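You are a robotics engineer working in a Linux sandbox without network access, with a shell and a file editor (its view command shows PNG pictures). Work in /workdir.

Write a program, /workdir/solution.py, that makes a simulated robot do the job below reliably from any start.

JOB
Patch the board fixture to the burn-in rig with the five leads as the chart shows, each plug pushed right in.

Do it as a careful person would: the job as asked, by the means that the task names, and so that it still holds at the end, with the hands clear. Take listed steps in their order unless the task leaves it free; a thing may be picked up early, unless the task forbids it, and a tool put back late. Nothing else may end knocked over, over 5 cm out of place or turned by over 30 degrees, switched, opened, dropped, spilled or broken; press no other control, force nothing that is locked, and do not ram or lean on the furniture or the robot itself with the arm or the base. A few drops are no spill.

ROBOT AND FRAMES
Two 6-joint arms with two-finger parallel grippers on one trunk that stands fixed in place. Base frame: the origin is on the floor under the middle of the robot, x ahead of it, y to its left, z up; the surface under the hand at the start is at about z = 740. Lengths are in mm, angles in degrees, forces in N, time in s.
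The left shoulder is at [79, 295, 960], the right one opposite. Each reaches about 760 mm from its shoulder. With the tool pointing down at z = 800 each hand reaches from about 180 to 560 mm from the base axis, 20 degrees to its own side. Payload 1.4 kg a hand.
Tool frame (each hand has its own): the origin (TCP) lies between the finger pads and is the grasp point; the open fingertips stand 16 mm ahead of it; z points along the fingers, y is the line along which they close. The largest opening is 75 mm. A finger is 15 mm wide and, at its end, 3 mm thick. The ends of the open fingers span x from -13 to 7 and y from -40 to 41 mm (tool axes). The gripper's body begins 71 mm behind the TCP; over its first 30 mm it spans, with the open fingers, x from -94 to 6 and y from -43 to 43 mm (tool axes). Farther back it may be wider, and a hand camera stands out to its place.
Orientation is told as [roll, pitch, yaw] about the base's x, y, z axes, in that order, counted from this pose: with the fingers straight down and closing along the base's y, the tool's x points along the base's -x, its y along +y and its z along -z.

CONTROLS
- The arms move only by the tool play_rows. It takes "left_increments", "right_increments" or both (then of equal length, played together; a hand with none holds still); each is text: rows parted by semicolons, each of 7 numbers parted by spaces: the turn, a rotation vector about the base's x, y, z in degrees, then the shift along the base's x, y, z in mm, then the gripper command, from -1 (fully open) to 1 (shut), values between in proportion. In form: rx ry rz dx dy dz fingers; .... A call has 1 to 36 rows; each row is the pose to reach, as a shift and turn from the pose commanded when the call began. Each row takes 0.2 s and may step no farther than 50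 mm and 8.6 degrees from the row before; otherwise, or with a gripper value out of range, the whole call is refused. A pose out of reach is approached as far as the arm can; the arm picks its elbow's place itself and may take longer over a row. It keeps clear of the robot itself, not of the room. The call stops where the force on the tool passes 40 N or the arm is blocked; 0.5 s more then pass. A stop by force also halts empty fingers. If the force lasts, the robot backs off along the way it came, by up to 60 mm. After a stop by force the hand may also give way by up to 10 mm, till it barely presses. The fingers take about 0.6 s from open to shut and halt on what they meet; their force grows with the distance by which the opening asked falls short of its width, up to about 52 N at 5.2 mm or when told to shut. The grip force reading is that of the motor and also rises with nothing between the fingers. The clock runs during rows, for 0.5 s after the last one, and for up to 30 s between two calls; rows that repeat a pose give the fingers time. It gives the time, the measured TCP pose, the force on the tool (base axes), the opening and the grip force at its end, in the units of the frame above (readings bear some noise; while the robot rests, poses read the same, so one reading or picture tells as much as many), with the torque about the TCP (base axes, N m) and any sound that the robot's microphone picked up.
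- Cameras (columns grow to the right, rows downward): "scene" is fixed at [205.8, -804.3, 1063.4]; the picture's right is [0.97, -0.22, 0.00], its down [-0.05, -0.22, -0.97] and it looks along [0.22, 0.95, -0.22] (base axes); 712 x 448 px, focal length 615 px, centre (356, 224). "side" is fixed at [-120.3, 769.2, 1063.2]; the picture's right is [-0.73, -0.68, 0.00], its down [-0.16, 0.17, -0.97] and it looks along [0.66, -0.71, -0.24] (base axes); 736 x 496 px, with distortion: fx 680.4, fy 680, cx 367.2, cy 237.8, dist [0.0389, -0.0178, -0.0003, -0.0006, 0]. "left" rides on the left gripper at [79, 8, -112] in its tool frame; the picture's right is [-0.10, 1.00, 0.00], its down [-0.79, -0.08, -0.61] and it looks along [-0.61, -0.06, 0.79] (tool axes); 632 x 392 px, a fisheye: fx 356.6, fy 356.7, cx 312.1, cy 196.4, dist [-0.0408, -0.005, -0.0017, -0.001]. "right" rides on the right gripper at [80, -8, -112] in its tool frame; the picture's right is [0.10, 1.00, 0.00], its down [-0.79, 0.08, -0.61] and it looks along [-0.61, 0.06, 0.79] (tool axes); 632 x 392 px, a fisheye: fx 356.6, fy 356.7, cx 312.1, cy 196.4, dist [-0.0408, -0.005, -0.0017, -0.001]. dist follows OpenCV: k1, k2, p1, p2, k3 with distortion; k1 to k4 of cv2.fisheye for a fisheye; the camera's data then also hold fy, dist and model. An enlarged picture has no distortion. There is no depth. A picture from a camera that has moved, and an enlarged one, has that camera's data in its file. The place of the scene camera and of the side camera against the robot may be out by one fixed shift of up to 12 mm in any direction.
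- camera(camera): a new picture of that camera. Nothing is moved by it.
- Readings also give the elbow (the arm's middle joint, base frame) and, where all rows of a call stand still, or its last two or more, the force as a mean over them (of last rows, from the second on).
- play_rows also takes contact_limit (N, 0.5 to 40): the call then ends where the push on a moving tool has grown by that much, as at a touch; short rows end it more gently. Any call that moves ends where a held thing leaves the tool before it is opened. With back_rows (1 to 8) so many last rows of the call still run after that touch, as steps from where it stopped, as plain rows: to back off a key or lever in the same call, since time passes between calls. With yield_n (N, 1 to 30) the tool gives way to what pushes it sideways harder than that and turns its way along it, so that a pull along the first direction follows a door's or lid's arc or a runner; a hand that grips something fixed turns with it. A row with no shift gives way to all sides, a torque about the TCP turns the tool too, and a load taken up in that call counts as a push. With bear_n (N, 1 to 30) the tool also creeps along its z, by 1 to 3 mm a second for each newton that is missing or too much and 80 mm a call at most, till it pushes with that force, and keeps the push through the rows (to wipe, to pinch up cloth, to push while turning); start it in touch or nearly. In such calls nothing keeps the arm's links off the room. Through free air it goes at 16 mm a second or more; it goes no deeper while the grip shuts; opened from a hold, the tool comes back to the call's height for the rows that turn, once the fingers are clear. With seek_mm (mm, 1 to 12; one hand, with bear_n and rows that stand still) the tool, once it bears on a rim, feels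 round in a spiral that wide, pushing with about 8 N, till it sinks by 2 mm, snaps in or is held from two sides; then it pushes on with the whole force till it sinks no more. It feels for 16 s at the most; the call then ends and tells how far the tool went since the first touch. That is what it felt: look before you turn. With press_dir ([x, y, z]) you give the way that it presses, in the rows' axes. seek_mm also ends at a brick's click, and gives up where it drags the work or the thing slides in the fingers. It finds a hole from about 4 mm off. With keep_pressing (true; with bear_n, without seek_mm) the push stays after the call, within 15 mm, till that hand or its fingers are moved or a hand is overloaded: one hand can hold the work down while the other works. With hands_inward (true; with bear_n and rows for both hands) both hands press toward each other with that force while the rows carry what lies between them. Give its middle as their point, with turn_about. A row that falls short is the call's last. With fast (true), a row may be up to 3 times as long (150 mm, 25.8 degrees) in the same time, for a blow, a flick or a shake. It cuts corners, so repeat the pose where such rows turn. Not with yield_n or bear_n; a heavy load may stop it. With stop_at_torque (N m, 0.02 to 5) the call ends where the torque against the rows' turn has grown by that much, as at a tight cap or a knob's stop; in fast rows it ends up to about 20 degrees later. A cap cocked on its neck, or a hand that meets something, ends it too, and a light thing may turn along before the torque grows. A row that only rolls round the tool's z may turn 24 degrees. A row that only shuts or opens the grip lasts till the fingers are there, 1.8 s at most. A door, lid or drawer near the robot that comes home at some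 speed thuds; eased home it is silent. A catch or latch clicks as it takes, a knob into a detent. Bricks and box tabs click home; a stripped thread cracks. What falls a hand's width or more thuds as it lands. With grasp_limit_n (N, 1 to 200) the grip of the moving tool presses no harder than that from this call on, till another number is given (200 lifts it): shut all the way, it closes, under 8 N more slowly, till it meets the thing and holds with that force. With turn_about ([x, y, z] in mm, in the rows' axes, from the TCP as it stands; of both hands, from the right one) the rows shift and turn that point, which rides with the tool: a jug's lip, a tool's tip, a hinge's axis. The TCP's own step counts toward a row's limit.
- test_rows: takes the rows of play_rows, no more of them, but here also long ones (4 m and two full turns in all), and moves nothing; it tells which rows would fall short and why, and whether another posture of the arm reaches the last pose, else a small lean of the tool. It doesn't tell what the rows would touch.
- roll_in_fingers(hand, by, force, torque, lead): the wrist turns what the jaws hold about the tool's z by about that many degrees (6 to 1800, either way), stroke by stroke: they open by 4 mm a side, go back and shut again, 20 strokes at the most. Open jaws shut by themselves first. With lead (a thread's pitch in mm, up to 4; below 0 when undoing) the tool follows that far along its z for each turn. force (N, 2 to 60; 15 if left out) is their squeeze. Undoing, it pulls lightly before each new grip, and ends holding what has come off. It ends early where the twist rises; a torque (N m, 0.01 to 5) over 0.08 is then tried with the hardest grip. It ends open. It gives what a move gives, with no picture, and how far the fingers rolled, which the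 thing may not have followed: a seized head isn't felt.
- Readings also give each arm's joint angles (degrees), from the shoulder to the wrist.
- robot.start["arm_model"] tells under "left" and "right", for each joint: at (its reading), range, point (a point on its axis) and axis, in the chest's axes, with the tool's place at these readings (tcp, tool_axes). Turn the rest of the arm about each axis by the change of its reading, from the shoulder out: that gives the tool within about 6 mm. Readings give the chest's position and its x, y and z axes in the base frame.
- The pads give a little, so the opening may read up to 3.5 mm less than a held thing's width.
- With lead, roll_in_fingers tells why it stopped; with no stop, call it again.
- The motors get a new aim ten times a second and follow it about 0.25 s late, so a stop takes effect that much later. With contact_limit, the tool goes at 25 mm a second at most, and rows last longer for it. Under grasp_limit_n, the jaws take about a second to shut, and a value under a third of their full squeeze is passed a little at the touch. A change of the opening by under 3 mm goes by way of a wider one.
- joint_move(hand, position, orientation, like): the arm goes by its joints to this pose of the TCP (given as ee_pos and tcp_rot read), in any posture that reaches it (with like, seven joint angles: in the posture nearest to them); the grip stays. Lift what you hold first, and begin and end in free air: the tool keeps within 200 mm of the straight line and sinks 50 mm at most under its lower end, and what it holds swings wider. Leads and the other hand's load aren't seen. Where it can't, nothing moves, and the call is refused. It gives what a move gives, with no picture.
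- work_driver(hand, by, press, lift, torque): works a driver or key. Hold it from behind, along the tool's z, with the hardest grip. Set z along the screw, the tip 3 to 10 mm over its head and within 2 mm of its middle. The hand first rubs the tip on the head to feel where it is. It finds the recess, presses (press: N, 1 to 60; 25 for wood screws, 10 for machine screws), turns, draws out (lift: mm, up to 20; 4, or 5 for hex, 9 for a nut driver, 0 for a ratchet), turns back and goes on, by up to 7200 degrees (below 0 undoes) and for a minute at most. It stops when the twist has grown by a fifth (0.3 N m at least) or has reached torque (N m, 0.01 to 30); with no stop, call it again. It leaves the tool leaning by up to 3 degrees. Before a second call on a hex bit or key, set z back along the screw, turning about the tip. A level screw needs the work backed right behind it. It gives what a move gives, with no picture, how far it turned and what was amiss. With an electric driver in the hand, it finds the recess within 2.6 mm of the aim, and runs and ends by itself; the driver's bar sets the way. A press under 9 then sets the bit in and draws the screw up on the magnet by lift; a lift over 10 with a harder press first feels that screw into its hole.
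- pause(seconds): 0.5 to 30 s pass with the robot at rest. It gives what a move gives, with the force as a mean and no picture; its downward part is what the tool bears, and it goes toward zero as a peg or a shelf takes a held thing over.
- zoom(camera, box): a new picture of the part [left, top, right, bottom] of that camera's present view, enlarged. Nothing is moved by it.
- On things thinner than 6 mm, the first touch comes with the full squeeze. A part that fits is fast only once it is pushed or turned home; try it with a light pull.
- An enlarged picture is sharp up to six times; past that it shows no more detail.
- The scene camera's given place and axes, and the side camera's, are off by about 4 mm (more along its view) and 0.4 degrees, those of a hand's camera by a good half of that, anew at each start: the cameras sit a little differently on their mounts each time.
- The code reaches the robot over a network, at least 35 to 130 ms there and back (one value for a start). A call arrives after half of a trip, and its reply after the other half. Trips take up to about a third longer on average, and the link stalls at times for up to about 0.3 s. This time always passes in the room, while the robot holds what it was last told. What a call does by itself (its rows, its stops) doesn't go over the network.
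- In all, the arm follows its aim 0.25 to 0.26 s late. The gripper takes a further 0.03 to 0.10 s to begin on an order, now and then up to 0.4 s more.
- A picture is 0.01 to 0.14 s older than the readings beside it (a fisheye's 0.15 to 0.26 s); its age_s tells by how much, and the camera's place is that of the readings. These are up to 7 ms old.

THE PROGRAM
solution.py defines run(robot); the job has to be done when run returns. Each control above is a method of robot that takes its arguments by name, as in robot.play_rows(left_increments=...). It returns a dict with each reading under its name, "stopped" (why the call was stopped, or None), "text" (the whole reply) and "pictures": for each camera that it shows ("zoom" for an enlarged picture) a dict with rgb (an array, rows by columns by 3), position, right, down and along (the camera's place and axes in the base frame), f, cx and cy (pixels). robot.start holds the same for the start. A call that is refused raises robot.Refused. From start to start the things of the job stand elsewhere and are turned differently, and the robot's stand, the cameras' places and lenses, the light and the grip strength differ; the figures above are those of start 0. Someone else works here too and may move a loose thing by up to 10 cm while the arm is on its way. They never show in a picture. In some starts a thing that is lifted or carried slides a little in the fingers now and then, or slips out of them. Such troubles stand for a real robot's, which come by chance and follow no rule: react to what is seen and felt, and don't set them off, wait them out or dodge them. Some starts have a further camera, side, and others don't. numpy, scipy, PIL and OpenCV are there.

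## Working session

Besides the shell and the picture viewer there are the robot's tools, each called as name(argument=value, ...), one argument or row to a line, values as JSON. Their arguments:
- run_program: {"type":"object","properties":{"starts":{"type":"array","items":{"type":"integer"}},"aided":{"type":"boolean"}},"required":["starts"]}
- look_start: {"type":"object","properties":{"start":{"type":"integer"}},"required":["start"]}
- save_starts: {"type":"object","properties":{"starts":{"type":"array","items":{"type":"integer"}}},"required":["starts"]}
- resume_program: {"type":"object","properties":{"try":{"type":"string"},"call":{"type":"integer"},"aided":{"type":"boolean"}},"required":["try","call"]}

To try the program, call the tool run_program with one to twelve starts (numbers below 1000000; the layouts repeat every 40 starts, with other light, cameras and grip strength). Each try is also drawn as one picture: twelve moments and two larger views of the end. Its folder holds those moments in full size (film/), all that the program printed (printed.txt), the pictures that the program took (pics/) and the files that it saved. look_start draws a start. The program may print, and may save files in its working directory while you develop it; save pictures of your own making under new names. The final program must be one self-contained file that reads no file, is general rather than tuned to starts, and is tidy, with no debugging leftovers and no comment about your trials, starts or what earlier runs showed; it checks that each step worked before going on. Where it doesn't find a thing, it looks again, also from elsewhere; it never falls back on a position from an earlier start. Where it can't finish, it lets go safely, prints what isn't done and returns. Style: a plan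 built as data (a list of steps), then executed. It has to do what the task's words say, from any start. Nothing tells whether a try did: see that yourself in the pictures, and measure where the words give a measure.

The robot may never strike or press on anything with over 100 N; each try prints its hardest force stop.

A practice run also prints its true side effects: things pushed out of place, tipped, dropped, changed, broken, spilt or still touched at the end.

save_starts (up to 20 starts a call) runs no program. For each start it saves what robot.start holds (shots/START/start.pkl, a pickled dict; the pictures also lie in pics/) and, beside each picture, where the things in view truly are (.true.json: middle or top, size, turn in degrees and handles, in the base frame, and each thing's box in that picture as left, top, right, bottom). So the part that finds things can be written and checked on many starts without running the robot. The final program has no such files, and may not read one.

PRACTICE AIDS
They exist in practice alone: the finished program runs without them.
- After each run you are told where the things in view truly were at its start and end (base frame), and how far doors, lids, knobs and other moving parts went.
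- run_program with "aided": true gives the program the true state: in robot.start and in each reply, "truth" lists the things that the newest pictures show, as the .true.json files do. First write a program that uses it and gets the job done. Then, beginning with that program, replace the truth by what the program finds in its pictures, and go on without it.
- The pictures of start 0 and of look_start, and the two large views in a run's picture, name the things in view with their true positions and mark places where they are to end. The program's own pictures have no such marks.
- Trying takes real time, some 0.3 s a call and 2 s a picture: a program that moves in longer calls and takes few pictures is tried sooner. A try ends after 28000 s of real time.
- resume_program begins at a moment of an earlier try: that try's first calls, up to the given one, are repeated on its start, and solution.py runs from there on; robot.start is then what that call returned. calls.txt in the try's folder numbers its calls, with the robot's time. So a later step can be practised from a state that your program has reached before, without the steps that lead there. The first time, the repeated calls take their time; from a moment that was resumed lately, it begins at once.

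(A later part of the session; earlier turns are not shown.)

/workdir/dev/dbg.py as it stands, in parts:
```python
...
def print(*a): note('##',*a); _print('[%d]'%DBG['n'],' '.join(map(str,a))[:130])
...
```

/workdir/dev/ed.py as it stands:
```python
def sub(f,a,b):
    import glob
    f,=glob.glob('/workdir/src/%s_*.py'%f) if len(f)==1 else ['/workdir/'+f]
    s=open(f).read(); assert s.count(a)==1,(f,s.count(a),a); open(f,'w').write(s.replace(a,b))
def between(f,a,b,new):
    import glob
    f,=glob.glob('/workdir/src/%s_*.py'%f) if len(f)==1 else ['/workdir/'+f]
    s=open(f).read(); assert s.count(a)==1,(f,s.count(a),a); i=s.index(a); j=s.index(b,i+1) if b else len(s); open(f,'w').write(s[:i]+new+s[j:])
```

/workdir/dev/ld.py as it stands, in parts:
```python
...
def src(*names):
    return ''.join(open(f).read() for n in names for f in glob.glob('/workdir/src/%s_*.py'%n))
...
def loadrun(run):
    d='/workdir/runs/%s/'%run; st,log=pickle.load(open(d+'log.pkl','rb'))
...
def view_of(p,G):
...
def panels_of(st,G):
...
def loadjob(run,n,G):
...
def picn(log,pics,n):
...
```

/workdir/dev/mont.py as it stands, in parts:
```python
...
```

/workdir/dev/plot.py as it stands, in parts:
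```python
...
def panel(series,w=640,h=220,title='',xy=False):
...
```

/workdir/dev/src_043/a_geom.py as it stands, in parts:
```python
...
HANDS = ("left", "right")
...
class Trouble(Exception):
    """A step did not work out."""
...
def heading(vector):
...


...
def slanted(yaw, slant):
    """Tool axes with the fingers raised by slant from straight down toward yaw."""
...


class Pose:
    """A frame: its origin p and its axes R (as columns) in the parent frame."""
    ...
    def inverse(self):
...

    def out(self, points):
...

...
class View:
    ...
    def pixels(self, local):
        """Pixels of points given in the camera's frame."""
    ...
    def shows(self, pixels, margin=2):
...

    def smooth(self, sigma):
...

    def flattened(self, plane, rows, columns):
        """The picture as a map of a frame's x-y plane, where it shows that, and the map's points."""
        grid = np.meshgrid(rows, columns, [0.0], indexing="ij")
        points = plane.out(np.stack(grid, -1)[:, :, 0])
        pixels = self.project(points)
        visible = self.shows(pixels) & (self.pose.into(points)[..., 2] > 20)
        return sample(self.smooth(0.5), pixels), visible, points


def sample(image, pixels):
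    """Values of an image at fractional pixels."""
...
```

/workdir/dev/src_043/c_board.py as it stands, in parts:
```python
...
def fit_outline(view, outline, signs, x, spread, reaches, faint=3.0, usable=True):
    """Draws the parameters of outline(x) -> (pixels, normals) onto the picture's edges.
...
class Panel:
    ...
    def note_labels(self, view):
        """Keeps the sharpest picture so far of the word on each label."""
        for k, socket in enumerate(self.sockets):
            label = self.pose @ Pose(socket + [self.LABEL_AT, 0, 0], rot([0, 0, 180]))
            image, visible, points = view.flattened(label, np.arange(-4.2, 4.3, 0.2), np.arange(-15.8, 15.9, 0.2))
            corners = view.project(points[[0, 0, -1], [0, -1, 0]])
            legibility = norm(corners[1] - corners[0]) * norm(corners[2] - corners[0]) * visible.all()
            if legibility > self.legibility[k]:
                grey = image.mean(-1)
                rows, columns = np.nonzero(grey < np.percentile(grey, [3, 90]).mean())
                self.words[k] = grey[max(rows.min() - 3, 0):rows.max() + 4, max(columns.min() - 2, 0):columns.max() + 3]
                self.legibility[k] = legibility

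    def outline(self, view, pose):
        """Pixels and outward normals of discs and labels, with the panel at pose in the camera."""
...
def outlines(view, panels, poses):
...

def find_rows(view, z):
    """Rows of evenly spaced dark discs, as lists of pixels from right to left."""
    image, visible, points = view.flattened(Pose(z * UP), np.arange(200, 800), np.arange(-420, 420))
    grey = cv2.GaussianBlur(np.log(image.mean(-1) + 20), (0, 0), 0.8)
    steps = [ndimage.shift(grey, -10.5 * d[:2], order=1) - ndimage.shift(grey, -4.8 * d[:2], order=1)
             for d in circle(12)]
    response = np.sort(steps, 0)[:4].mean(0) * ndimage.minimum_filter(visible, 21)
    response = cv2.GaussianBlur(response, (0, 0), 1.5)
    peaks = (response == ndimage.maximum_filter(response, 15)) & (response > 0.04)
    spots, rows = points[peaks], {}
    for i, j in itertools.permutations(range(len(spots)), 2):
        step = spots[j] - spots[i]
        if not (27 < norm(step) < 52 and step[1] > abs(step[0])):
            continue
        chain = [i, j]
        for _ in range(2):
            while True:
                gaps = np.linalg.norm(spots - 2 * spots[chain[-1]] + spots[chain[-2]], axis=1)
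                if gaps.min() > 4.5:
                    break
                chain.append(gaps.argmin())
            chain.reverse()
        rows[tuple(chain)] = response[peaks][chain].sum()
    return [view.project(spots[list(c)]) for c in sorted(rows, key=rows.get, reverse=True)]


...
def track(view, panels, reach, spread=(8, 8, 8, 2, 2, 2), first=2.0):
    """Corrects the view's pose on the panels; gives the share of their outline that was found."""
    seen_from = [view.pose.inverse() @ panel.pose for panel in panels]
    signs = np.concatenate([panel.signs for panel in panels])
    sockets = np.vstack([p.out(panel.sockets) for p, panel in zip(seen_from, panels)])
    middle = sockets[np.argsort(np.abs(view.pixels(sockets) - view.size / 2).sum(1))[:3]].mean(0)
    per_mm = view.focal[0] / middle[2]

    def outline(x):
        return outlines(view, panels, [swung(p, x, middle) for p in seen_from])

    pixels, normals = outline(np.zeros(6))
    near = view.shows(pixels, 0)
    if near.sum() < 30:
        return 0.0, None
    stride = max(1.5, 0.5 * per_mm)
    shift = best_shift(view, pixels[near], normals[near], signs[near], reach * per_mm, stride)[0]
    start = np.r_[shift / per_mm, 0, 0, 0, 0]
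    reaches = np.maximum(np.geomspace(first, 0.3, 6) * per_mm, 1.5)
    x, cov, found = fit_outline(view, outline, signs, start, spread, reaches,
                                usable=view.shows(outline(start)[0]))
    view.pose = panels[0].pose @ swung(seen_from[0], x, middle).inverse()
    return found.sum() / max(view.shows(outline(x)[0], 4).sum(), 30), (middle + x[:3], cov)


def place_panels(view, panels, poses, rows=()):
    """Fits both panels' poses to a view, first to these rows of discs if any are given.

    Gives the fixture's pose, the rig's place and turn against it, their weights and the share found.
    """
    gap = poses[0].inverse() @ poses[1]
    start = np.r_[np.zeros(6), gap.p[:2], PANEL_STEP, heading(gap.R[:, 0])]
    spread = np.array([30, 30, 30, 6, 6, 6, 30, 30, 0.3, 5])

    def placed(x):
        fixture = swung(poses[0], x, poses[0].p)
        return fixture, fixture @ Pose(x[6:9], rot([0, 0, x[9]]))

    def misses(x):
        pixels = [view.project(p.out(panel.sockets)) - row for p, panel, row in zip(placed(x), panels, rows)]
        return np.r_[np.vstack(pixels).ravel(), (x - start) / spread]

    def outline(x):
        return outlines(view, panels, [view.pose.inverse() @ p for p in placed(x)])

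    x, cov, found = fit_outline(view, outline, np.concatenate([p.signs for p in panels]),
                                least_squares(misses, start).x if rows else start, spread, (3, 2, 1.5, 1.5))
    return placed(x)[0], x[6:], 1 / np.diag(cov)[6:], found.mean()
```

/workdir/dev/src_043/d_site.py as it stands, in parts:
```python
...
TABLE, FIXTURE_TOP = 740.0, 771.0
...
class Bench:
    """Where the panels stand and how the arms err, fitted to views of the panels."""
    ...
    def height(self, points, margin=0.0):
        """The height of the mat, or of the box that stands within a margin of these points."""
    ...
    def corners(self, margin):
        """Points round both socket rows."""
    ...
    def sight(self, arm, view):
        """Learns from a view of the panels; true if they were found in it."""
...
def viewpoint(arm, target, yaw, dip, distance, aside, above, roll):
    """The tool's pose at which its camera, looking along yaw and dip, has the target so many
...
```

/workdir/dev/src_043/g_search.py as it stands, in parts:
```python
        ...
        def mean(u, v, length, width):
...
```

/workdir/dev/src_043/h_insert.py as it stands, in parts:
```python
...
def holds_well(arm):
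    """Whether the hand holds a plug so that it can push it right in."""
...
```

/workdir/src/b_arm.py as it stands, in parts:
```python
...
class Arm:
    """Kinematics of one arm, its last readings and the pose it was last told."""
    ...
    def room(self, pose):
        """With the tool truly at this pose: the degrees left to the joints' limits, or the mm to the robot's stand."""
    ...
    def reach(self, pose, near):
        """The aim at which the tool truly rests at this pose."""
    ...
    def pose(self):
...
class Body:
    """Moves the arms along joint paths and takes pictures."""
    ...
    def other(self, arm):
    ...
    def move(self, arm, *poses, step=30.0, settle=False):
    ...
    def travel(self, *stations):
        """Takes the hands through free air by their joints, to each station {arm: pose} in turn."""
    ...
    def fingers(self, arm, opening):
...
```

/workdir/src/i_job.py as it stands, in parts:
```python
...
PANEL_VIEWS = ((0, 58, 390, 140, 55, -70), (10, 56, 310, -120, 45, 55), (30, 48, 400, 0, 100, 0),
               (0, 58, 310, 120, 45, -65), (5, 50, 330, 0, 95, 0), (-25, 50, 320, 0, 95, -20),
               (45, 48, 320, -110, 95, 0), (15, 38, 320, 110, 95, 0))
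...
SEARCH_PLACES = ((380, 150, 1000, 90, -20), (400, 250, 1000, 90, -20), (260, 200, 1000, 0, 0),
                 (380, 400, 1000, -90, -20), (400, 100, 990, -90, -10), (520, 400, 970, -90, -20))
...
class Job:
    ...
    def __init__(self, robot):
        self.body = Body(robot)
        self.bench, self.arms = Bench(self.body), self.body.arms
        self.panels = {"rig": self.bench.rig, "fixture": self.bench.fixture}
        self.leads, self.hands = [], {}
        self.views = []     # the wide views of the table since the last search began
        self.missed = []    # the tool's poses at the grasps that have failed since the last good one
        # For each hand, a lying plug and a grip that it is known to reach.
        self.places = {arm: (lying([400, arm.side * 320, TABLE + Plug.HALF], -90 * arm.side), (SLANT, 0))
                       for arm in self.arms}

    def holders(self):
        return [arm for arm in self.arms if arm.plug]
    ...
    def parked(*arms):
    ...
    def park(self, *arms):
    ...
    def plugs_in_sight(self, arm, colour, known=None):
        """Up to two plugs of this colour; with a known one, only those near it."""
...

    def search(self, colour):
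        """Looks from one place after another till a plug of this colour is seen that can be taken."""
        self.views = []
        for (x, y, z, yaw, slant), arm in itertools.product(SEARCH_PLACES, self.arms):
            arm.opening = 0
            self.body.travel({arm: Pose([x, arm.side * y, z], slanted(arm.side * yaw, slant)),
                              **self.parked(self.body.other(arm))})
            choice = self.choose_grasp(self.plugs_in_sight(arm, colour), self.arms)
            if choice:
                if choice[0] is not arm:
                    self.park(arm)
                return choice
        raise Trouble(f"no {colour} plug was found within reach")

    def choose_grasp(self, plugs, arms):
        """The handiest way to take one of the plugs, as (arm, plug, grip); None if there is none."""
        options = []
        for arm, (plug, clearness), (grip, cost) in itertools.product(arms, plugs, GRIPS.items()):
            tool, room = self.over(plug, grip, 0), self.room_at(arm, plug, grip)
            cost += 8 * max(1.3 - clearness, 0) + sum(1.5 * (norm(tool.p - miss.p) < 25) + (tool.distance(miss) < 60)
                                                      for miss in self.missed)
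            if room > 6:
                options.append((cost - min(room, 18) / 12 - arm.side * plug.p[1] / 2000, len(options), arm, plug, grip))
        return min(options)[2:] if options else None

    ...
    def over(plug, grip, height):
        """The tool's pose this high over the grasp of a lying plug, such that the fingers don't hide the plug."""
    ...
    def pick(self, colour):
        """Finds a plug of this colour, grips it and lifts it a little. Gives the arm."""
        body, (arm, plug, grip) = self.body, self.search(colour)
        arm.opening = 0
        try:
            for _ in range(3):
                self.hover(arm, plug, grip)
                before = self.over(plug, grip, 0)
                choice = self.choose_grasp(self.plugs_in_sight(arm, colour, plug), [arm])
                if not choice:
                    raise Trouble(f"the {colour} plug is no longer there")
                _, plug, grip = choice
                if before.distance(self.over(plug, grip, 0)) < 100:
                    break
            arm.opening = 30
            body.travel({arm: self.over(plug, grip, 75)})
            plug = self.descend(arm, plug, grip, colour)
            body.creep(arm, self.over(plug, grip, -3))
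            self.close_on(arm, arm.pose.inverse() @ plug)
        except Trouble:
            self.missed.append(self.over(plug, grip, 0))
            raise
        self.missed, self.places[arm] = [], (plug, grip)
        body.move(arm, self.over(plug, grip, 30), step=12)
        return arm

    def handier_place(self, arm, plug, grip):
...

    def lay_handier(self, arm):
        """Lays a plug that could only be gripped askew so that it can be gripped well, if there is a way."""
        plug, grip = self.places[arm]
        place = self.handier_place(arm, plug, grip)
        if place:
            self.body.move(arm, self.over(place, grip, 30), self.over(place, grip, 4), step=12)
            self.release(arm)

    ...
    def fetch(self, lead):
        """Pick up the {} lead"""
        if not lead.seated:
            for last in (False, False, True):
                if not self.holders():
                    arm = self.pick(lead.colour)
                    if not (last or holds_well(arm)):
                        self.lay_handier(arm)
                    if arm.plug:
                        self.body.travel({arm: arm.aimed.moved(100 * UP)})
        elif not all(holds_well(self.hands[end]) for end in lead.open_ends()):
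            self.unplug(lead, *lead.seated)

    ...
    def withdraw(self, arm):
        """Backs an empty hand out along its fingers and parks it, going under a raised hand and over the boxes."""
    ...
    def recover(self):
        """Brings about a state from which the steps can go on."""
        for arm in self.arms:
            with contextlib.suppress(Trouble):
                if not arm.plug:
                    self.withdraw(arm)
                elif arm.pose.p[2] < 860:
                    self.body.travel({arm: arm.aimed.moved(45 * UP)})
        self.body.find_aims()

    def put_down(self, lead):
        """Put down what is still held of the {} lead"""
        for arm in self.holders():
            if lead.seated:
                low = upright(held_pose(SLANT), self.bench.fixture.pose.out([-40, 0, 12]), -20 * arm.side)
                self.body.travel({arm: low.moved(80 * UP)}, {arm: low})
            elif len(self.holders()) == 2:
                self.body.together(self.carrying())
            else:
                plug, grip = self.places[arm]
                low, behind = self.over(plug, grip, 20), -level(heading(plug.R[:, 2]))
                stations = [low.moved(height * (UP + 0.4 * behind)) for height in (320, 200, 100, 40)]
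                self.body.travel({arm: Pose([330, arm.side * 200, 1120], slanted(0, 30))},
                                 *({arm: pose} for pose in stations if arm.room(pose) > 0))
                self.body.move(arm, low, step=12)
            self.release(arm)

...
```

```bash
cd /workdir; cat src/d_site.py src/f_chart.py; cat dev/t_light.py; cat dev/res.sh dev/ed.py
```

```text
# ---------------------------------------------------------------- the bench

TABLE, FIXTURE_TOP = 740.0, 771.0
CHART_FOOT, CHART_LEAN, CHART_WIDTH = 208.0, 36.0, 420.0     # the foot is counted from the fixture's sockets


class Bench:
    """Where the panels stand and how the arms err, fitted to views of the panels."""

    def __init__(self, body):
        self.body, self.sightings, self.gaps = body, [], []
        self.fixture, self.rig = self.panels = Panel(5, 40.0, 1), Panel(7, 36.0, -1)
        self.chart = None   # the middle of its foot, x away from the robot

    def count(self, arm):
        return sum(sighting[0] is arm for sighting in self.sightings)

    def height(self, points, margin=0.0):
        """The height of the mat, or of the box that stands within a margin of these points."""
        u, v, _ = np.moveaxis(self.fixture.pose.into(points), -1, 0)
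        tops = np.full(np.shape(u), TABLE)
        for near, far, half, top in ((-130, 20, 110, FIXTURE_TOP), (55, 145, 133, FIXTURE_TOP + PANEL_STEP)):
            tops[(u > near - margin) & (u < far + margin) & (np.abs(v) < half + margin)] = top
        return tops

    def in_chart(self, points, margin=0.0):
        """Whether points lie behind the chart's face or within a margin of it."""
        u, v, z = np.moveaxis(self.chart.into(points), -1, 0)
        return (np.abs(v) < CHART_WIDTH / 2 + margin) & (u + margin > z * np.tan(np.radians(CHART_LEAN)))

    def note(self, arm, view, middle, cov):
        """Takes up a view whose pose has been tracked on the panels."""
        cov = cov + np.diag([1.0, 1.0, 1.0, 0.2, 0.2, 0.2]) ** 2
        self.sightings.append((arm, arm.joints, arm.weight_torques(arm.joints),
                               self.fixture.pose.inverse() @ view.pose, middle,
                               np.linalg.cholesky(np.linalg.inv(cov)).T))

    def place(self, origin, yaw):
        weights = np.array([weight for _, weight in self.gaps])
        gap = np.average([gap for gap, _ in self.gaps], axis=0, weights=weights)
        self.fixture.pose = Pose(origin, rot([0, 0, yaw]))
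        self.rig.pose = self.fixture.pose @ Pose(gap[:3], rot([0, 0, gap[3]]))

    def refit(self):
        arms, rad = self.body.arms, np.pi / 180
        x = np.r_[self.fixture.pose.p, heading(self.fixture.pose.R[:, 0]), arms[0].errors, arms[1].errors]
        prior = np.r_[x[:2], FIXTURE_TOP, x[3], Arm.ERROR_PRIOR, Arm.ERROR_PRIOR]
        spread = np.r_[100, 100, 1.0, 30, Arm.ERROR_SPREAD, Arm.ERROR_SPREAD]
        for turn in range(4):
            rows, misses = [np.diag(1 / spread)], [(x - prior) / spread]
            for arm, joints, torques, seen, middle, whiten in self.sightings:
                tool, points, axes = arm.chain(joints + arm.errors[:6] + torques @ arm.errors[6:])
                camera, truly = tool @ arm.mount, self.fixture.pose @ seen
                spot, first = camera.out(middle), 4 + 8 * arms.index(arm)
                by_joint = np.c_[rad * np.cross(axes, spot - points), axes].T
                to_camera, jac = np.kron(np.eye(2), camera.R.T), np.zeros((6, len(x)))
                jac[:3, :3], jac[:, 3] = -np.eye(3), -np.r_[rad * np.cross(UP, spot - x[:3]), UP]
                jac[:, first:first + 8] = np.c_[by_joint, by_joint @ torques]
                miss = whiten @ to_camera @ np.r_[spot - truly.out(middle), unrot(camera.R @ truly.R.T)]
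                trust = (1 + (miss @ miss / 16 if turn else 0)) ** -0.5
                rows.append(trust * whiten @ to_camera @ jac)
                misses.append(trust * miss)
            x -= np.linalg.lstsq(np.vstack(rows), np.concatenate(misses), rcond=None)[0]
            arms[0].errors, arms[1].errors = x[4:12].copy(), x[12:].copy()
            self.place(x[:3], x[3])

    def corners(self, margin):
        """Points round both socket rows."""
        return np.vstack([panel.pose.out(panel.sockets[[0, -1]] + [u, v, 0]) for panel in self.panels
                          for u in (-25 - margin, 10 + margin) for v in (-18 - margin, 18 + margin)])

    def discover(self, view):
        """Finds the panels in a view that shows all their sockets."""
        rows = find_rows(view, FIXTURE_TOP + PANEL_STEP / 2)
        for pair in itertools.product(*([r for r in rows if len(r) == p.count] for p in self.panels)):
            ends = [view.on_height(row, FIXTURE_TOP + PANEL_STEP / 2) for row in pair]
            poses = [Pose(e.mean(0), rot([0, 0, heading(e[-1] - e[0]) - 90])) for e in ends]
            fixture, gap, weight, share = place_panels(view, self.panels, poses, pair)
            if share > 0.7 and 50 < gap[0] < 250:
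                self.gaps.append((gap, weight))
                self.place(fixture.p, heading(fixture.R[:, 0]))
                return

    def sight(self, arm, view):
        """Learns from a view of the panels; true if they were found in it."""
        if self.fixture.pose is None:
            self.discover(view)
        if self.fixture.pose is None:
            return False
        expected, sockets = view.pose, self.fixture.pose.out(self.fixture.sockets)
        starts = [expected]
        for row in find_rows(view, FIXTURE_TOP):
            if len(row) == self.fixture.count:
                def misses(x):
                    pixels = view.pixels(swung(expected, x, sockets[2]).into(sockets))
                    return np.r_[(pixels - row).ravel(), x / [15, 15, 15, 2, 2, 2]]
                starts.insert(-1, swung(expected, least_squares(misses, np.zeros(6)).x, sockets[2]))
        for view.pose, reach in itertools.product(starts, (2, 14)):
            track(view, self.panels, reach, first=5.0)
            share, fit = track(view, self.panels, 2)
            if share > 0.78:
                self.gaps.append(place_panels(view, self.panels, [p.pose for p in self.panels])[1:3])
                for panel in self.panels:
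                    panel.note_labels(view)
                self.note(arm, view, *fit)
                self.refit()
                return True
        return False


def set_mount(arm, view):
    """Corrects the camera's place on the hand by the outline of the open fingers."""
    half, lines = arm.width / 2 + 0.2, []
    for s in (1, -1):
        lines += [([-14.7, s * half, 6], [-36.2, s * half, -24], [-1, 0, 0], 10),
                  ([6, s * (half + 3.4), 12], [6, s * (half + 7), -8], [0, s, 0], 10),
                  ([6, s * (half + 9.7), -16], [6, s * (half + 18.3), -36], [0, s, 0], 6),
                  ([5, s * (half + 1), 16], [5, s * (half + 2), 16], [0, 0, 1], 3)]
    points = np.vstack([np.linspace(a, b, n) for a, b, _, n in lines])
    along = np.vstack([[unit(np.subtract(b, a))] * n for a, b, _, n in lines])
    outward = np.vstack([[out] * n for _, _, out, n in lines])

    def outline(x):
        pixels, ahead, outside = (view.pixels(arm.told_mount.into(points + d) - x)
                                  for d in (0, along, outward))
        normals = unit((ahead - pixels)[:, ::-1] * [1, -1])
        return pixels, normals * np.sign(((outside - pixels) * normals).sum(1))[:, None]

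    signs, per_mm = np.ones(len(points)), view.focal[0] / 150
    shift = best_shift(view, *outline(np.zeros(3)), signs, 6 * per_mm, 0.4 * per_mm)[0]
    x, _, found = fit_outline(view, outline, signs, np.r_[-shift / per_mm, 0], [2, 2, 4],
                              np.array([1.6, 1.2, 0.8, 0.6]) * per_mm)
    if found.mean() > 0.5:
        arm.mount = arm.told_mount @ Pose(x, np.eye(3))
    return found.mean() > 0.5


def viewpoint(arm, target, yaw, dip, distance, aside, above, roll):
    """The tool's pose at which its camera, looking along yaw and dip, has the target so many
    pixels off the middle; aside and roll are mirrored for the right hand."""
    along = rot([0, 0, yaw]) @ rot([0, dip, 0])[:, 0]
    ray = arm.mount.R @ arm.fisheye.rays(arm.fisheye.centre + [arm.side * aside, -above])
    turn = Rotation.align_vectors([along, -UP], [ray, [1, 0, 0.3]], weights=[1e4, 1])[0].as_matrix()
    turn = rot(along * roll * arm.side) @ turn
    return Pose(target - along * distance - turn @ arm.mount.p, turn)


# ---------------------------------------------------------------- the chart

HUES = {"red": 0.0, "yellow": 50.0, "blue": 218.0}


def colour_name(rgb, ground):
    """The colour of a lead or of its picture, beside a ground of this brightness."""
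    hue, saturation, value = cv2.cvtColor(np.float32([[rgb]]), cv2.COLOR_RGB2HSV)[0, 0]
    if saturation > 0.4 and value > 0.45 * ground:
        return min(HUES, key=lambda name: abs(wrap(hue - HUES[name])))
    return "white" if value > 0.8 * ground else "black"


def chart_map(view, fixture):
    """The leaning chart seen from in front, a pixel to a millimetre; the map's points and the chart's axes."""
    maps = []
    for yaw in range(-21, 22, 3):
        foot = fixture @ Pose([CHART_FOOT, 0, TABLE - FIXTURE_TOP], rot([0, 0, yaw]))
        board = foot @ Pose(R=rot([0, CHART_LEAN - 90, 0]) @ rot([0, 0, 180]))
        image, visible, points = view.flattened(board, np.arange(-300, 40), np.arange(-380, 380))
        image[~visible] = np.median(image[visible], axis=0) if visible.any() else 0
        grey = cv2.GaussianBlur(np.log(image.mean(-1) + 20), (0, 0), 1.5)
        edges = np.diff(grey, axis=0) * ndimage.minimum_filter(visible, 9)[1:]
        maps.append(((ndimage.uniform_filter1d(edges, 200, axis=1) ** 4).sum(), image, points, foot))
    return max(maps, key=lambda entry: entry[0])[1:]


def word_scores(grey, word):
    """How well a word matches with its middle at each pixel, and its width there."""
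    best, widths = np.zeros(grey.shape, np.float32), np.zeros(grey.shape)
    for width, stretch in itertools.product(np.geomspace(60, 120, 18), (0.88, 1.0, 1.14)):
        size = int(width), int(width * stretch * word.shape[0] / word.shape[1])
        score = cv2.matchTemplate(grey, cv2.resize(word, size, interpolation=cv2.INTER_AREA), cv2.TM_CCOEFF_NORMED)
        place = np.s_[size[1] // 2:size[1] // 2 + score.shape[0], size[0] // 2:size[0] // 2 + score.shape[1]]
        widths[place] = np.where(score > best[place], width, widths[place])
        best[place] = np.maximum(score, best[place])
    return best, widths


def read_chart(view, fixture, rig):
    """The chart's lines as (colour, rig socket, fixture socket), and the middle of its foot.

    The words are found by the pictures of the sockets' labels. Gives None if the reading is unsure.
    """
    image, points, foot = chart_map(view, fixture.pose)
    grey = cv2.GaussianBlur(image.mean(-1), (0, 0), 0.8)
    rig_scores, rig_widths = (np.array(part) for part in zip(*(word_scores(grey, word) for word in rig.words)))
    lines, middles, sureness = [], [], []
    for socket, word in enumerate(fixture.words):
        scores, widths = word_scores(grey, word)
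        row, column = np.unravel_index(scores.argmax(), scores.shape)
        top, left = max(row - 16, 0), max(column - 380, 0)
        band = rig_scores[:, top:row + 17, left:max(column - 200, left + 1)]
        partner, there, start = np.unravel_index(band.argmax(), band.shape) + np.array([0, top, left])
        ends = np.array([[start + rig_widths[partner, there, start] / 2, there], [column - widths[row, column] / 2, row]])
        between = ends[0] + np.linspace(0.2, 0.8, 30)[:, None] * (ends[1] - ends[0])
        strip = np.median(sample(image, between + np.arange(-4, 16)[:, None, None] * [0, 1]), axis=1)
        ground = np.median(strip.max(1)[[0, 1, -2, -1]])
        lines.append((colour_name(strip[strip.min(1).argmin()], ground), int(partner), socket))
        middles.append(points[row, int(ends[:, 0].mean())])
        sureness += [scores.max(), band.max()]
    apart = np.diff(np.sort(np.array(middles)[:, 2])).min() > 20
    if apart and min(sureness) > 0.72 and all(len(set(part)) == len(lines) for part in zip(*lines)):
        return lines, foot @ Pose([0, foot.into(middles)[:, 1].mean(), 0])
    return None


from ld import *
import os
rows=[]
for d in glob.glob('../shots/*'):
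    s=int(d.split('/')[-1])
    for c in ('left','right'):
        f=d+'/pics/000_%s.png'%c
        if not os.path.exists(f): continue
        im=cv2.imread(f)[...,::-1].astype(np.float32); hsv=cv2.cvtColor(im,cv2.COLOR_RGB2HSV)
        m=(np.abs(hsv[...,0]-165)<35)&(hsv[...,1]>0.15)&(hsv[...,2]>40); m[250:]=0
        g=im.mean(-1); noise=np.median(np.abs(g-cv2.medianBlur(g,3))[m])
        rows.append((np.median(im[m],axis=0)[1],s,c,np.median(im[m],axis=0),(im.min(-1)>250).mean(),noise))
rows.sort(key=lambda r:r[0]); print(len(rows),np.percentile([r[0] for r in rows],[0,5,25,50,75,90,95,100]))
for r in rows[:6]+rows[-22:]: print(r[1],r[2],r[3],'sat %.2f noise %.1f'%r[4:])
pickle.dump(rows,open('/tmp/light.pkl','wb'))
done={int(f.split('start')[-1]) for f in glob.glob('../runs/0[234]*')}; print(sorted((int(r[0]),r[1],r[2][0]) for r in rows if r[1] in done))
#!/bin/bash
# res.sh RUN CALL [extra files]
cd /workdir; r=$1; n=$2; shift 2
python -c "
import pickle;ck=pickle.load(open('runs/$r/ck.pkl','rb'));assert $n in ck,sorted(ck);print('RESUME=',($n,ck[$n]))" > dev/_res.py && dev/mk.sh dev/_res.py "$@"
def sub(f,a,b):
    import glob
    f,=glob.glob('/workdir/src/%s_*.py'%f) if len(f)==1 else ['/workdir/'+f]
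    s=open(f).read(); assert s.count(a)==1,(f,s.count(a),a); open(f,'w').write(s.replace(a,b))
def between(f,a,b,new):
    import glob
    f,=glob.glob('/workdir/src/%s_*.py'%f) if len(f)==1 else ['/workdir/'+f]
    s=open(f).read(); assert s.count(a)==1,(f,s.count(a),a); i=s.index(a); j=s.index(b,i+1) if b else len(s); open(f,'w').write(s[:i]+new+s[j:])
```

```bash
cd /workdir/dev; python - <<'E'
from ld import *
st,log,pics=loadrun('044_start43')
print([(e[1],e[2][0]) for e in log if e[0]=='pic'][:40])
E
python v2.py 044_start43 0:45 5 300; cat ../runs/044_start43/notes.txt | head
```

```text
[(2, 'l'), (3, 'r'), (5, 'l'), (7, 'l'), (9, 'l'), (11, 'l'), (13, 'l'), (15, 'l'), (17, 'l'), (20, 'r'), (22, 'r'), (24, 'r'), (26, 'r'), (28, 'r'), (30, 'r'), (32, 'r'), (35, 'r'), (37, 'r'), (39, 'r'), (41, 'r'), (43, 'r'), (45, 'r'), (47, 'r'), (53, 'l'), (54, 'r'), (56, 'r'), (58, 'r'), (60, 'r'), (62, 'r'), (64, 'r'), (66, 'r'), (68, 'r'), (71, 'r'), (73, 'r'), (75, 'r'), (77, 'r'), (79, 'r'), (81, 'r'), (83, 'r'), (89, 'l')]
   0 SURVEY
  48 ## Find the sockets: the fixture and the rig were not found
  48 RECOVER
  51 SURVEY
  84 ## Find the sockets: the fixture and the rig were not found
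  84 RECOVER
  87 SURVEY
 120 ## Find the sockets: the fixture and the rig were not found
 120 RECOVER
 123 ## Not done: no lead is patched
```

View /workdir/pics/m.png

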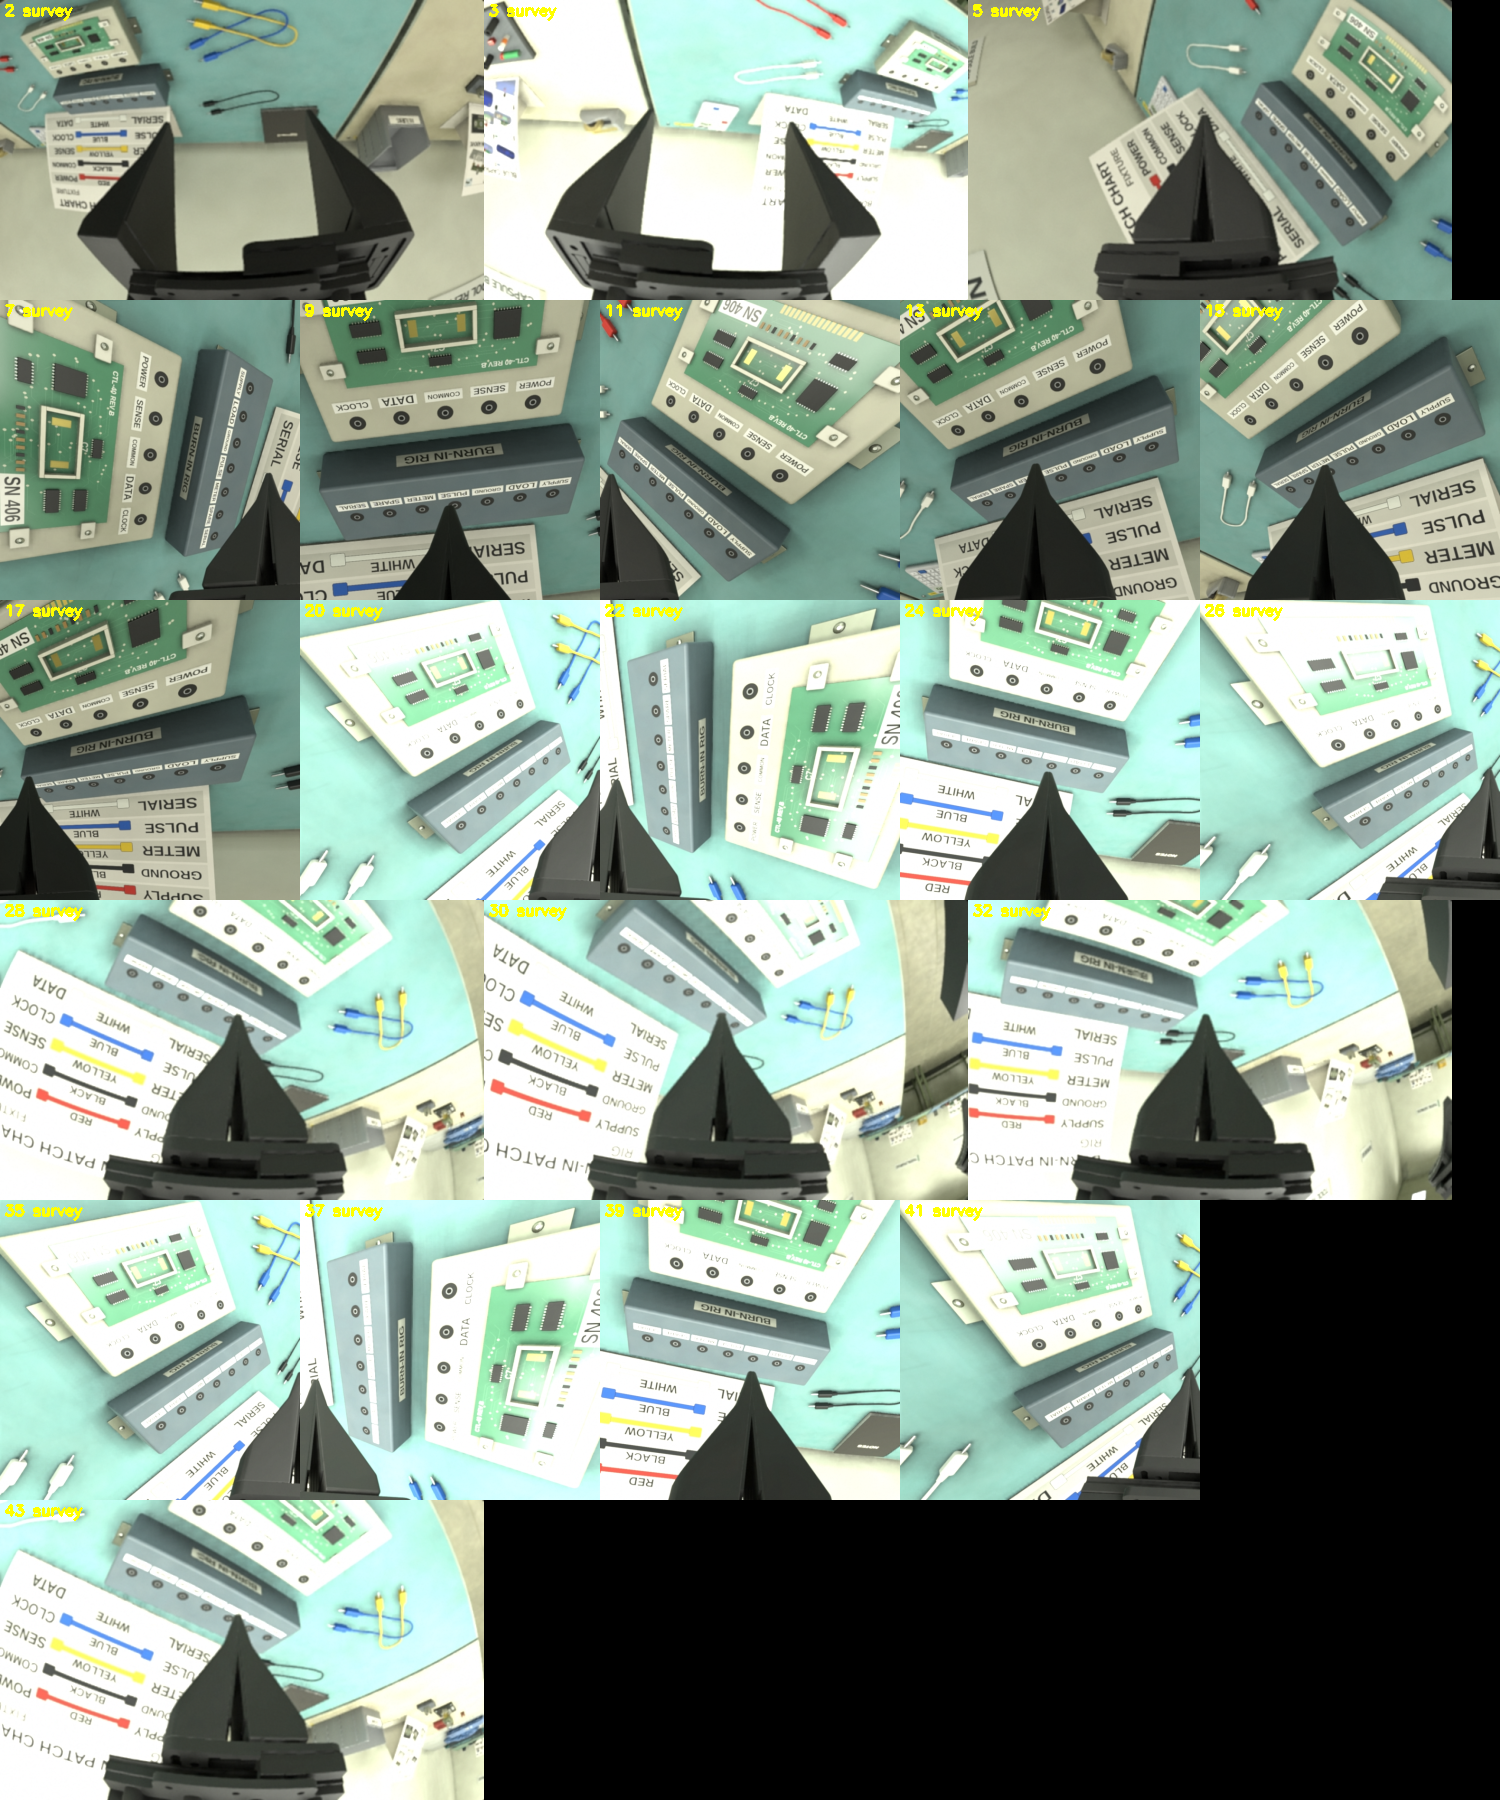

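```bash
cd /workdir/dev; cat > t1.py <<'E'
from ld import *
G={}; exec(src('a','b','c','d','e','f','g','h'),G); globals().update(G)
st,log,pics=loadrun('044_start43')
P=panels_of(st,G)
for n in (7,9,20,22,24,26,28,30,32):
    p=picn(log,pics,n); v=view_of(p,G)
    track(v,P,14,first=5.); sh,_=track(v,P,2)
    pix,nor=outlines(v,P,[v.pose.inverse()@q.pose for q in P]); signs=np.concatenate([q.signs for q in P]); fx=np.arange(len(pix))<len(P[0].points)
    im=v.smooth(1.0); out=sample(im,pix+2.5*nor); inn=sample(im,pix-2.5*nor); m=fx&(signs<0)&v.shows(pix)
    print(n,p['cam'],'%.2f'%sh,'out',np.percentile(out[m],[10,50,90],axis=0).round().tolist(),'in',np.median(inn[m],axis=0).round())
E
python t1.py
```

```text
7 left 1.00 out [[168.0, 168.0, 140.0], [182.0, 181.0, 153.0], [195.0, 195.0, 165.0]] in [225. 225. 201.]
9 left 1.00 out [[169.0, 169.0, 142.0], [175.0, 175.0, 147.0], [181.0, 181.0, 153.0]] in [216. 217. 195.]
20 right 0.15 out [[127.0, 164.0, 152.0], [164.0, 207.0, 188.0], [255.0, 255.0, 249.0]] in [146. 179. 161.]
22 right 0.64 out [[254.0, 254.0, 237.0], [255.0, 255.0, 245.0], [255.0, 255.0, 249.0]] in [255. 255. 254.]
24 right 0.55 out [[255.0, 255.0, 255.0], [255.0, 255.0, 255.0], [255.0, 255.0, 255.0]] in [255. 255. 254.]
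26 right 0.60 out [[255.0, 254.0, 254.0], [255.0, 255.0, 255.0], [255.0, 255.0, 255.0]] in [255. 255. 255.]
28 right 0.52 out [[254.0, 255.0, 254.0], [255.0, 255.0, 255.0], [255.0, 255.0, 255.0]] in [254. 255. 253.]
30 right 0.08 out [[190.0, 215.0, 197.0], [254.0, 255.0, 251.0], [255.0, 255.0, 255.0]] in [255. 255. 255.]
32 right 0.27 out [[122.0, 148.0, 137.0], [198.0, 248.0, 238.0], [255.0, 255.0, 255.0]] in [253. 254. 250.]
```

```bash
cd /workdir/dev; cp -r ../src src_044; python - <<'E'
from ed import *
sub('a','''    def flattened(self''','''    def burnt(self, pixels):
        """Whether the picture is burnt out to plain white at these pixels."""
        return sample(self.smooth(1.0), pixels).mean(-1) > 245

    def flattened(self''')
sub('c','''def find_rows(view, z):''','''def share_found(view, pixels, signs, found):
    """The share that was found of as much of the panels' outline as the picture can show."""
    showing = view.shows(pixels, 4) & ~((signs < 0) & view.burnt(pixels))
    return found.sum() / max((showing | found).sum(), 30)


def find_rows(view, z):''')
sub('c','found.sum() / max(view.shows(outline(x)[0], 4).sum(), 30), (middle','share_found(view, outline(x)[0], signs, found), (middle')
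sub('c','''    x, cov, found = fit_outline(view, outline, np.concatenate([p.signs for p in panels]),
                                least_squares(misses, start).x if rows else start, spread, (3, 2, 1.5, 1.5))
    return placed(x)[0], x[6:], 1 / np.diag(cov)[6:], found.mean()''','''    signs = np.concatenate([panel.signs for panel in panels])
    x, cov, found = fit_outline(view, outline, signs, least_squares(misses, start).x if rows else start, spread,
                                (3, 2, 1.5, 1.5))
    return placed(x)[0], x[6:], 1 / np.diag(cov)[6:], share_found(view, outline(x)[0], signs, found)''')
sub('c','''            if legibility > self.legibility[k]:''','''            legibility *= 1.01 - (image.max(-1) > 252).mean()
            if legibility > self.legibility[k]:''')
E
cat > t1.py <<'E'
from ld import *
G={}; exec(src('a','b','c','d','e','f','g','h'),G); globals().update(G)
st,log,pics=loadrun('044_start43')
body=Body.__new__(Body); body.arms=[Arm(st,n) for n in HANDS]; b=Bench(body)
_t=G['track']
def tr(*a,**k):
    r=_t(*a,**k); S.append(round(r[0],2)); return r
G['track']=tr
for n in (5,7,9,11,13,15,17,20,22,24,26,28,30,32):
    p=picn(log,pics,n); v=view_of(p,G); arm=body.arms[p['cam']=='right']; A=p['arms'][p['cam']]
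    arm.joints=A['q']; arm.mount=Pose(*A['mount']); v.pose=arm.pose@arm.mount; S=[]
    print(n,p['cam'],b.sight(arm,v),S,arm.errors.round(1))
print(b.fixture.legibility.round(),b.rig.legibility.round())
E
python t1.py
```

```text
5 left True [np.float64(0.87), np.float64(0.87)] [-0.1 -1.  -0.6  1.  -2.   1.7  0.1  0.3]
7 left True [np.float64(1.0), np.float64(1.0)] [ 0.   0.3 -2.   0.1 -1.3  2.8  0.1  0.3]
9 left True [np.float64(1.0), np.float64(1.0)] [ 0.   0.3 -1.9 -0.1 -1.2  2.6  0.1  0.3]
11 left True [np.float64(1.0), np.float64(1.0)] [-0.   0.  -1.2 -0.3 -1.3  2.4  0.1  0.3]
13 left True [np.float64(1.0), np.float64(1.0)] [-0.   0.  -1.2 -0.4 -1.3  2.4  0.1  0.3]
15 left True [np.float64(1.0), np.float64(1.0)] [-0.  -0.1 -0.7 -0.5 -1.3  2.3  0.1  0.3]
17 left True [np.float64(1.0), np.float64(1.0)] [-0.  -0.2 -0.2 -0.7 -1.3  2.3  0.   0.4]
20 right False [np.float64(0.11), np.float64(0.1), np.float64(0.13), np.float64(0.14)] [0.  0.  0.  0.  0.  0.  0.1 0.3]
22 right True [np.float64(0.88), np.float64(0.87)] [-0.7 -1.4  0.3 -2.6 -2.9 -1.4  0.1  0.3]
24 right True [np.float64(0.87), np.float64(0.86)] [-0.5 -1.6  0.5 -2.  -2.6 -1.   0.1  0.3]
26 right True [np.float64(0.89), np.float64(0.9)] [-0.5 -0.1 -1.6 -1.2 -2.8 -1.5  0.1  0.4]
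28 right True [np.float64(0.83), np.float64(0.83)] [-0.6 -0.3 -1.4 -1.4 -2.9 -1.4  0.1  0.4]
30 right True [np.float64(0.53), np.float64(0.38), np.float64(0.53), np.float64(0.38), np.float64(0.79), np.float64(0.79)] [-0.7 -0.5 -1.  -1.6 -3.  -1.5  0.1  0.4]
32 right True [np.float64(0.8), np.float64(0.79)] [-0.8 -1.2  0.3 -2.2 -3.  -1.5  0.1  0.5]
[1395. 1380. 1383. 1465. 1703.] [ 723.  708.  701.  703.  832. 1017. 1271.]
```

```bash
cd /workdir/dev; python - <<'E'
from ed import *
sub('d','if share > 0.78:','if share > 0.75:')
sub('i','''                if not arm.plug:
                    self.withdraw(arm)
''','''                if not arm.plug:
                    self.body.fingers(arm, max(arm.opening, 26))    # they may have shut on the cable
                    self.withdraw(arm)
''')
between('i','    def search(self, colour):','    def choose_grasp','''    def search(self, colour):
        """Looks from one place after another till a plug of this colour is seen that can be taken.

        One that lies on a box, among the seated leads, is taken only if there is no other.
        """
        self.views = []
        for highest, (x, y, z, yaw, slant), arm in itertools.product((TABLE, np.inf), SEARCH_PLACES, self.arms):
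            arm.opening = 0
            self.body.travel({arm: Pose([x, arm.side * y, z], slanted(arm.side * yaw, slant)),
                              **self.parked(self.body.other(arm))})
            sights = [sight for sight in self.plugs_in_sight(arm, colour) if self.bench.height(sight[0].p) <= highest]
            choice = self.choose_grasp(sights, self.arms)
            if choice:
                if choice[0] is not arm:
                    self.park(arm)
                return choice
        raise Trouble(f"no {colour} plug was found within reach")

''')
sub('i','''            if room > 6:
                options.append((cost - min(room, 18) / 12 - arm.side * plug.p[1] / 2000, len(options), arm, plug, grip))''','''            cost += 5 * (self.bench.height(plug.p) > TABLE) - min(room, 18) / 12 - arm.side * plug.p[1] / 2000
            if room > 6:
                options.append((cost, len(options), arm, plug, grip))''')
sub('i','''        self.missed, self.places[arm] = [], (plug, grip)
        body.move(arm, self.over(plug, grip, 30), step=12)
        return arm
''','''        self.missed = []
        if self.bench.height(plug.p) == TABLE:
            self.places[arm] = plug, grip
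        body.move(arm, self.over(plug, grip, 30), step=12)
        return arm, plug, grip
''')
sub('i','''lifts it a little. Gives the arm."""''','''lifts it a little. Gives the arm, where it lay and the grip."""''')
sub('i','''    def lay_handier(self, arm):''','''    def lay_handier(self, arm, plug, grip):''')
sub('i','''        plug, grip = self.places[arm]
        place = self.handier_place''','''        place = self.handier_place''')
sub('i','''                    arm = self.pick(lead.colour)
                    if not (last or holds_well(arm)):
                        self.lay_handier(arm)''','''                    arm, plug, grip = self.pick(lead.colour)
                    if not (last or holds_well(arm)):
                        self.lay_handier(arm, plug, grip)''')
sub('i','''# For each hand, a lying plug and a grip that it is known to reach.''','''# For each hand, a plug on the mat and a grip that it is known to reach.''')
sub('i','''                self.body.travel({arm: Pose([330, arm.side * 200, 1120], slanted(0, 30))},''','''                self.body.travel({arm: Pose([330, plug.p[1], 1160], slanted(0, 30))},''')
E
cat > t1.py <<'E'
from ld import *
G={}; exec(src('a','b','c','d','e','f','g','h','i'),G); globals().update(G)
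j=loadjob('044_start47',400,G); b=j.bench
print(b.fixture.pose.p)
for arm in j.arms:
    for yaw,*view in PANEL_VIEWS:
        middle=b.corners(10).mean(0); t=viewpoint(arm, middle, heading(middle - arm.points[0]) + arm.side * yaw, *view)
        print(arm.name,yaw,view,t.p.round(),round(arm.room(t)))
    for y in (100,200,320,420): print(y,arm.room(Pose([330,arm.side*y,1160],slanted(0,30))))
E
python t1.py
```

```text
[403.42  19.   771.23]
left 0 [58, 390, 140, 55, -70] [ 367.   73. 1039.] 39
left 10 [56, 310, -120, 45, 55] [391.  55. 962.] 36
left 30 [48, 400, 0, 100, 0] [ 290.   32. 1005.] 17
left 0 [58, 310, 120, 45, -65] [393.  47. 964.] 42
left 5 [50, 330, 0, 95, 0] [355.  71. 955.] 32
left -25 [50, 320, 0, 95, -20] [405. 110. 947.] 25
left 45 [48, 320, -110, 95, 0] [338.  37. 953.] 2
left 15 [38, 320, 110, 95, 0] [304.  29. 927.] 58
100 -10.752505631512662
200 -2.309968529139624
320 -0.02709281510315975
420 -3.367201793397541
right 0 [58, 390, 140, 55, -70] [ 372.  -40. 1039.] 40
right 10 [56, 310, -120, 45, 55] [393. -20. 961.] 36
right 30 [48, 400, 0, 100, 0] [ 292.   -3. 1006.] 17
right 0 [58, 310, 120, 45, -65] [397. -13. 964.] 43
right 5 [50, 330, 0, 95, 0] [359. -38. 956.] 32
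right -25 [50, 320, 0, 95, -20] [411. -74. 948.] 24
right 45 [48, 320, -110, 95, 0] [340.  -6. 953.] -1
right 15 [38, 320, 110, 95, 0] [305.   0. 928.] 60
100 -10.747694205266967
200 -0.9206887130474968
320 1.3486999384948604
420 -2.0126701926411386
```

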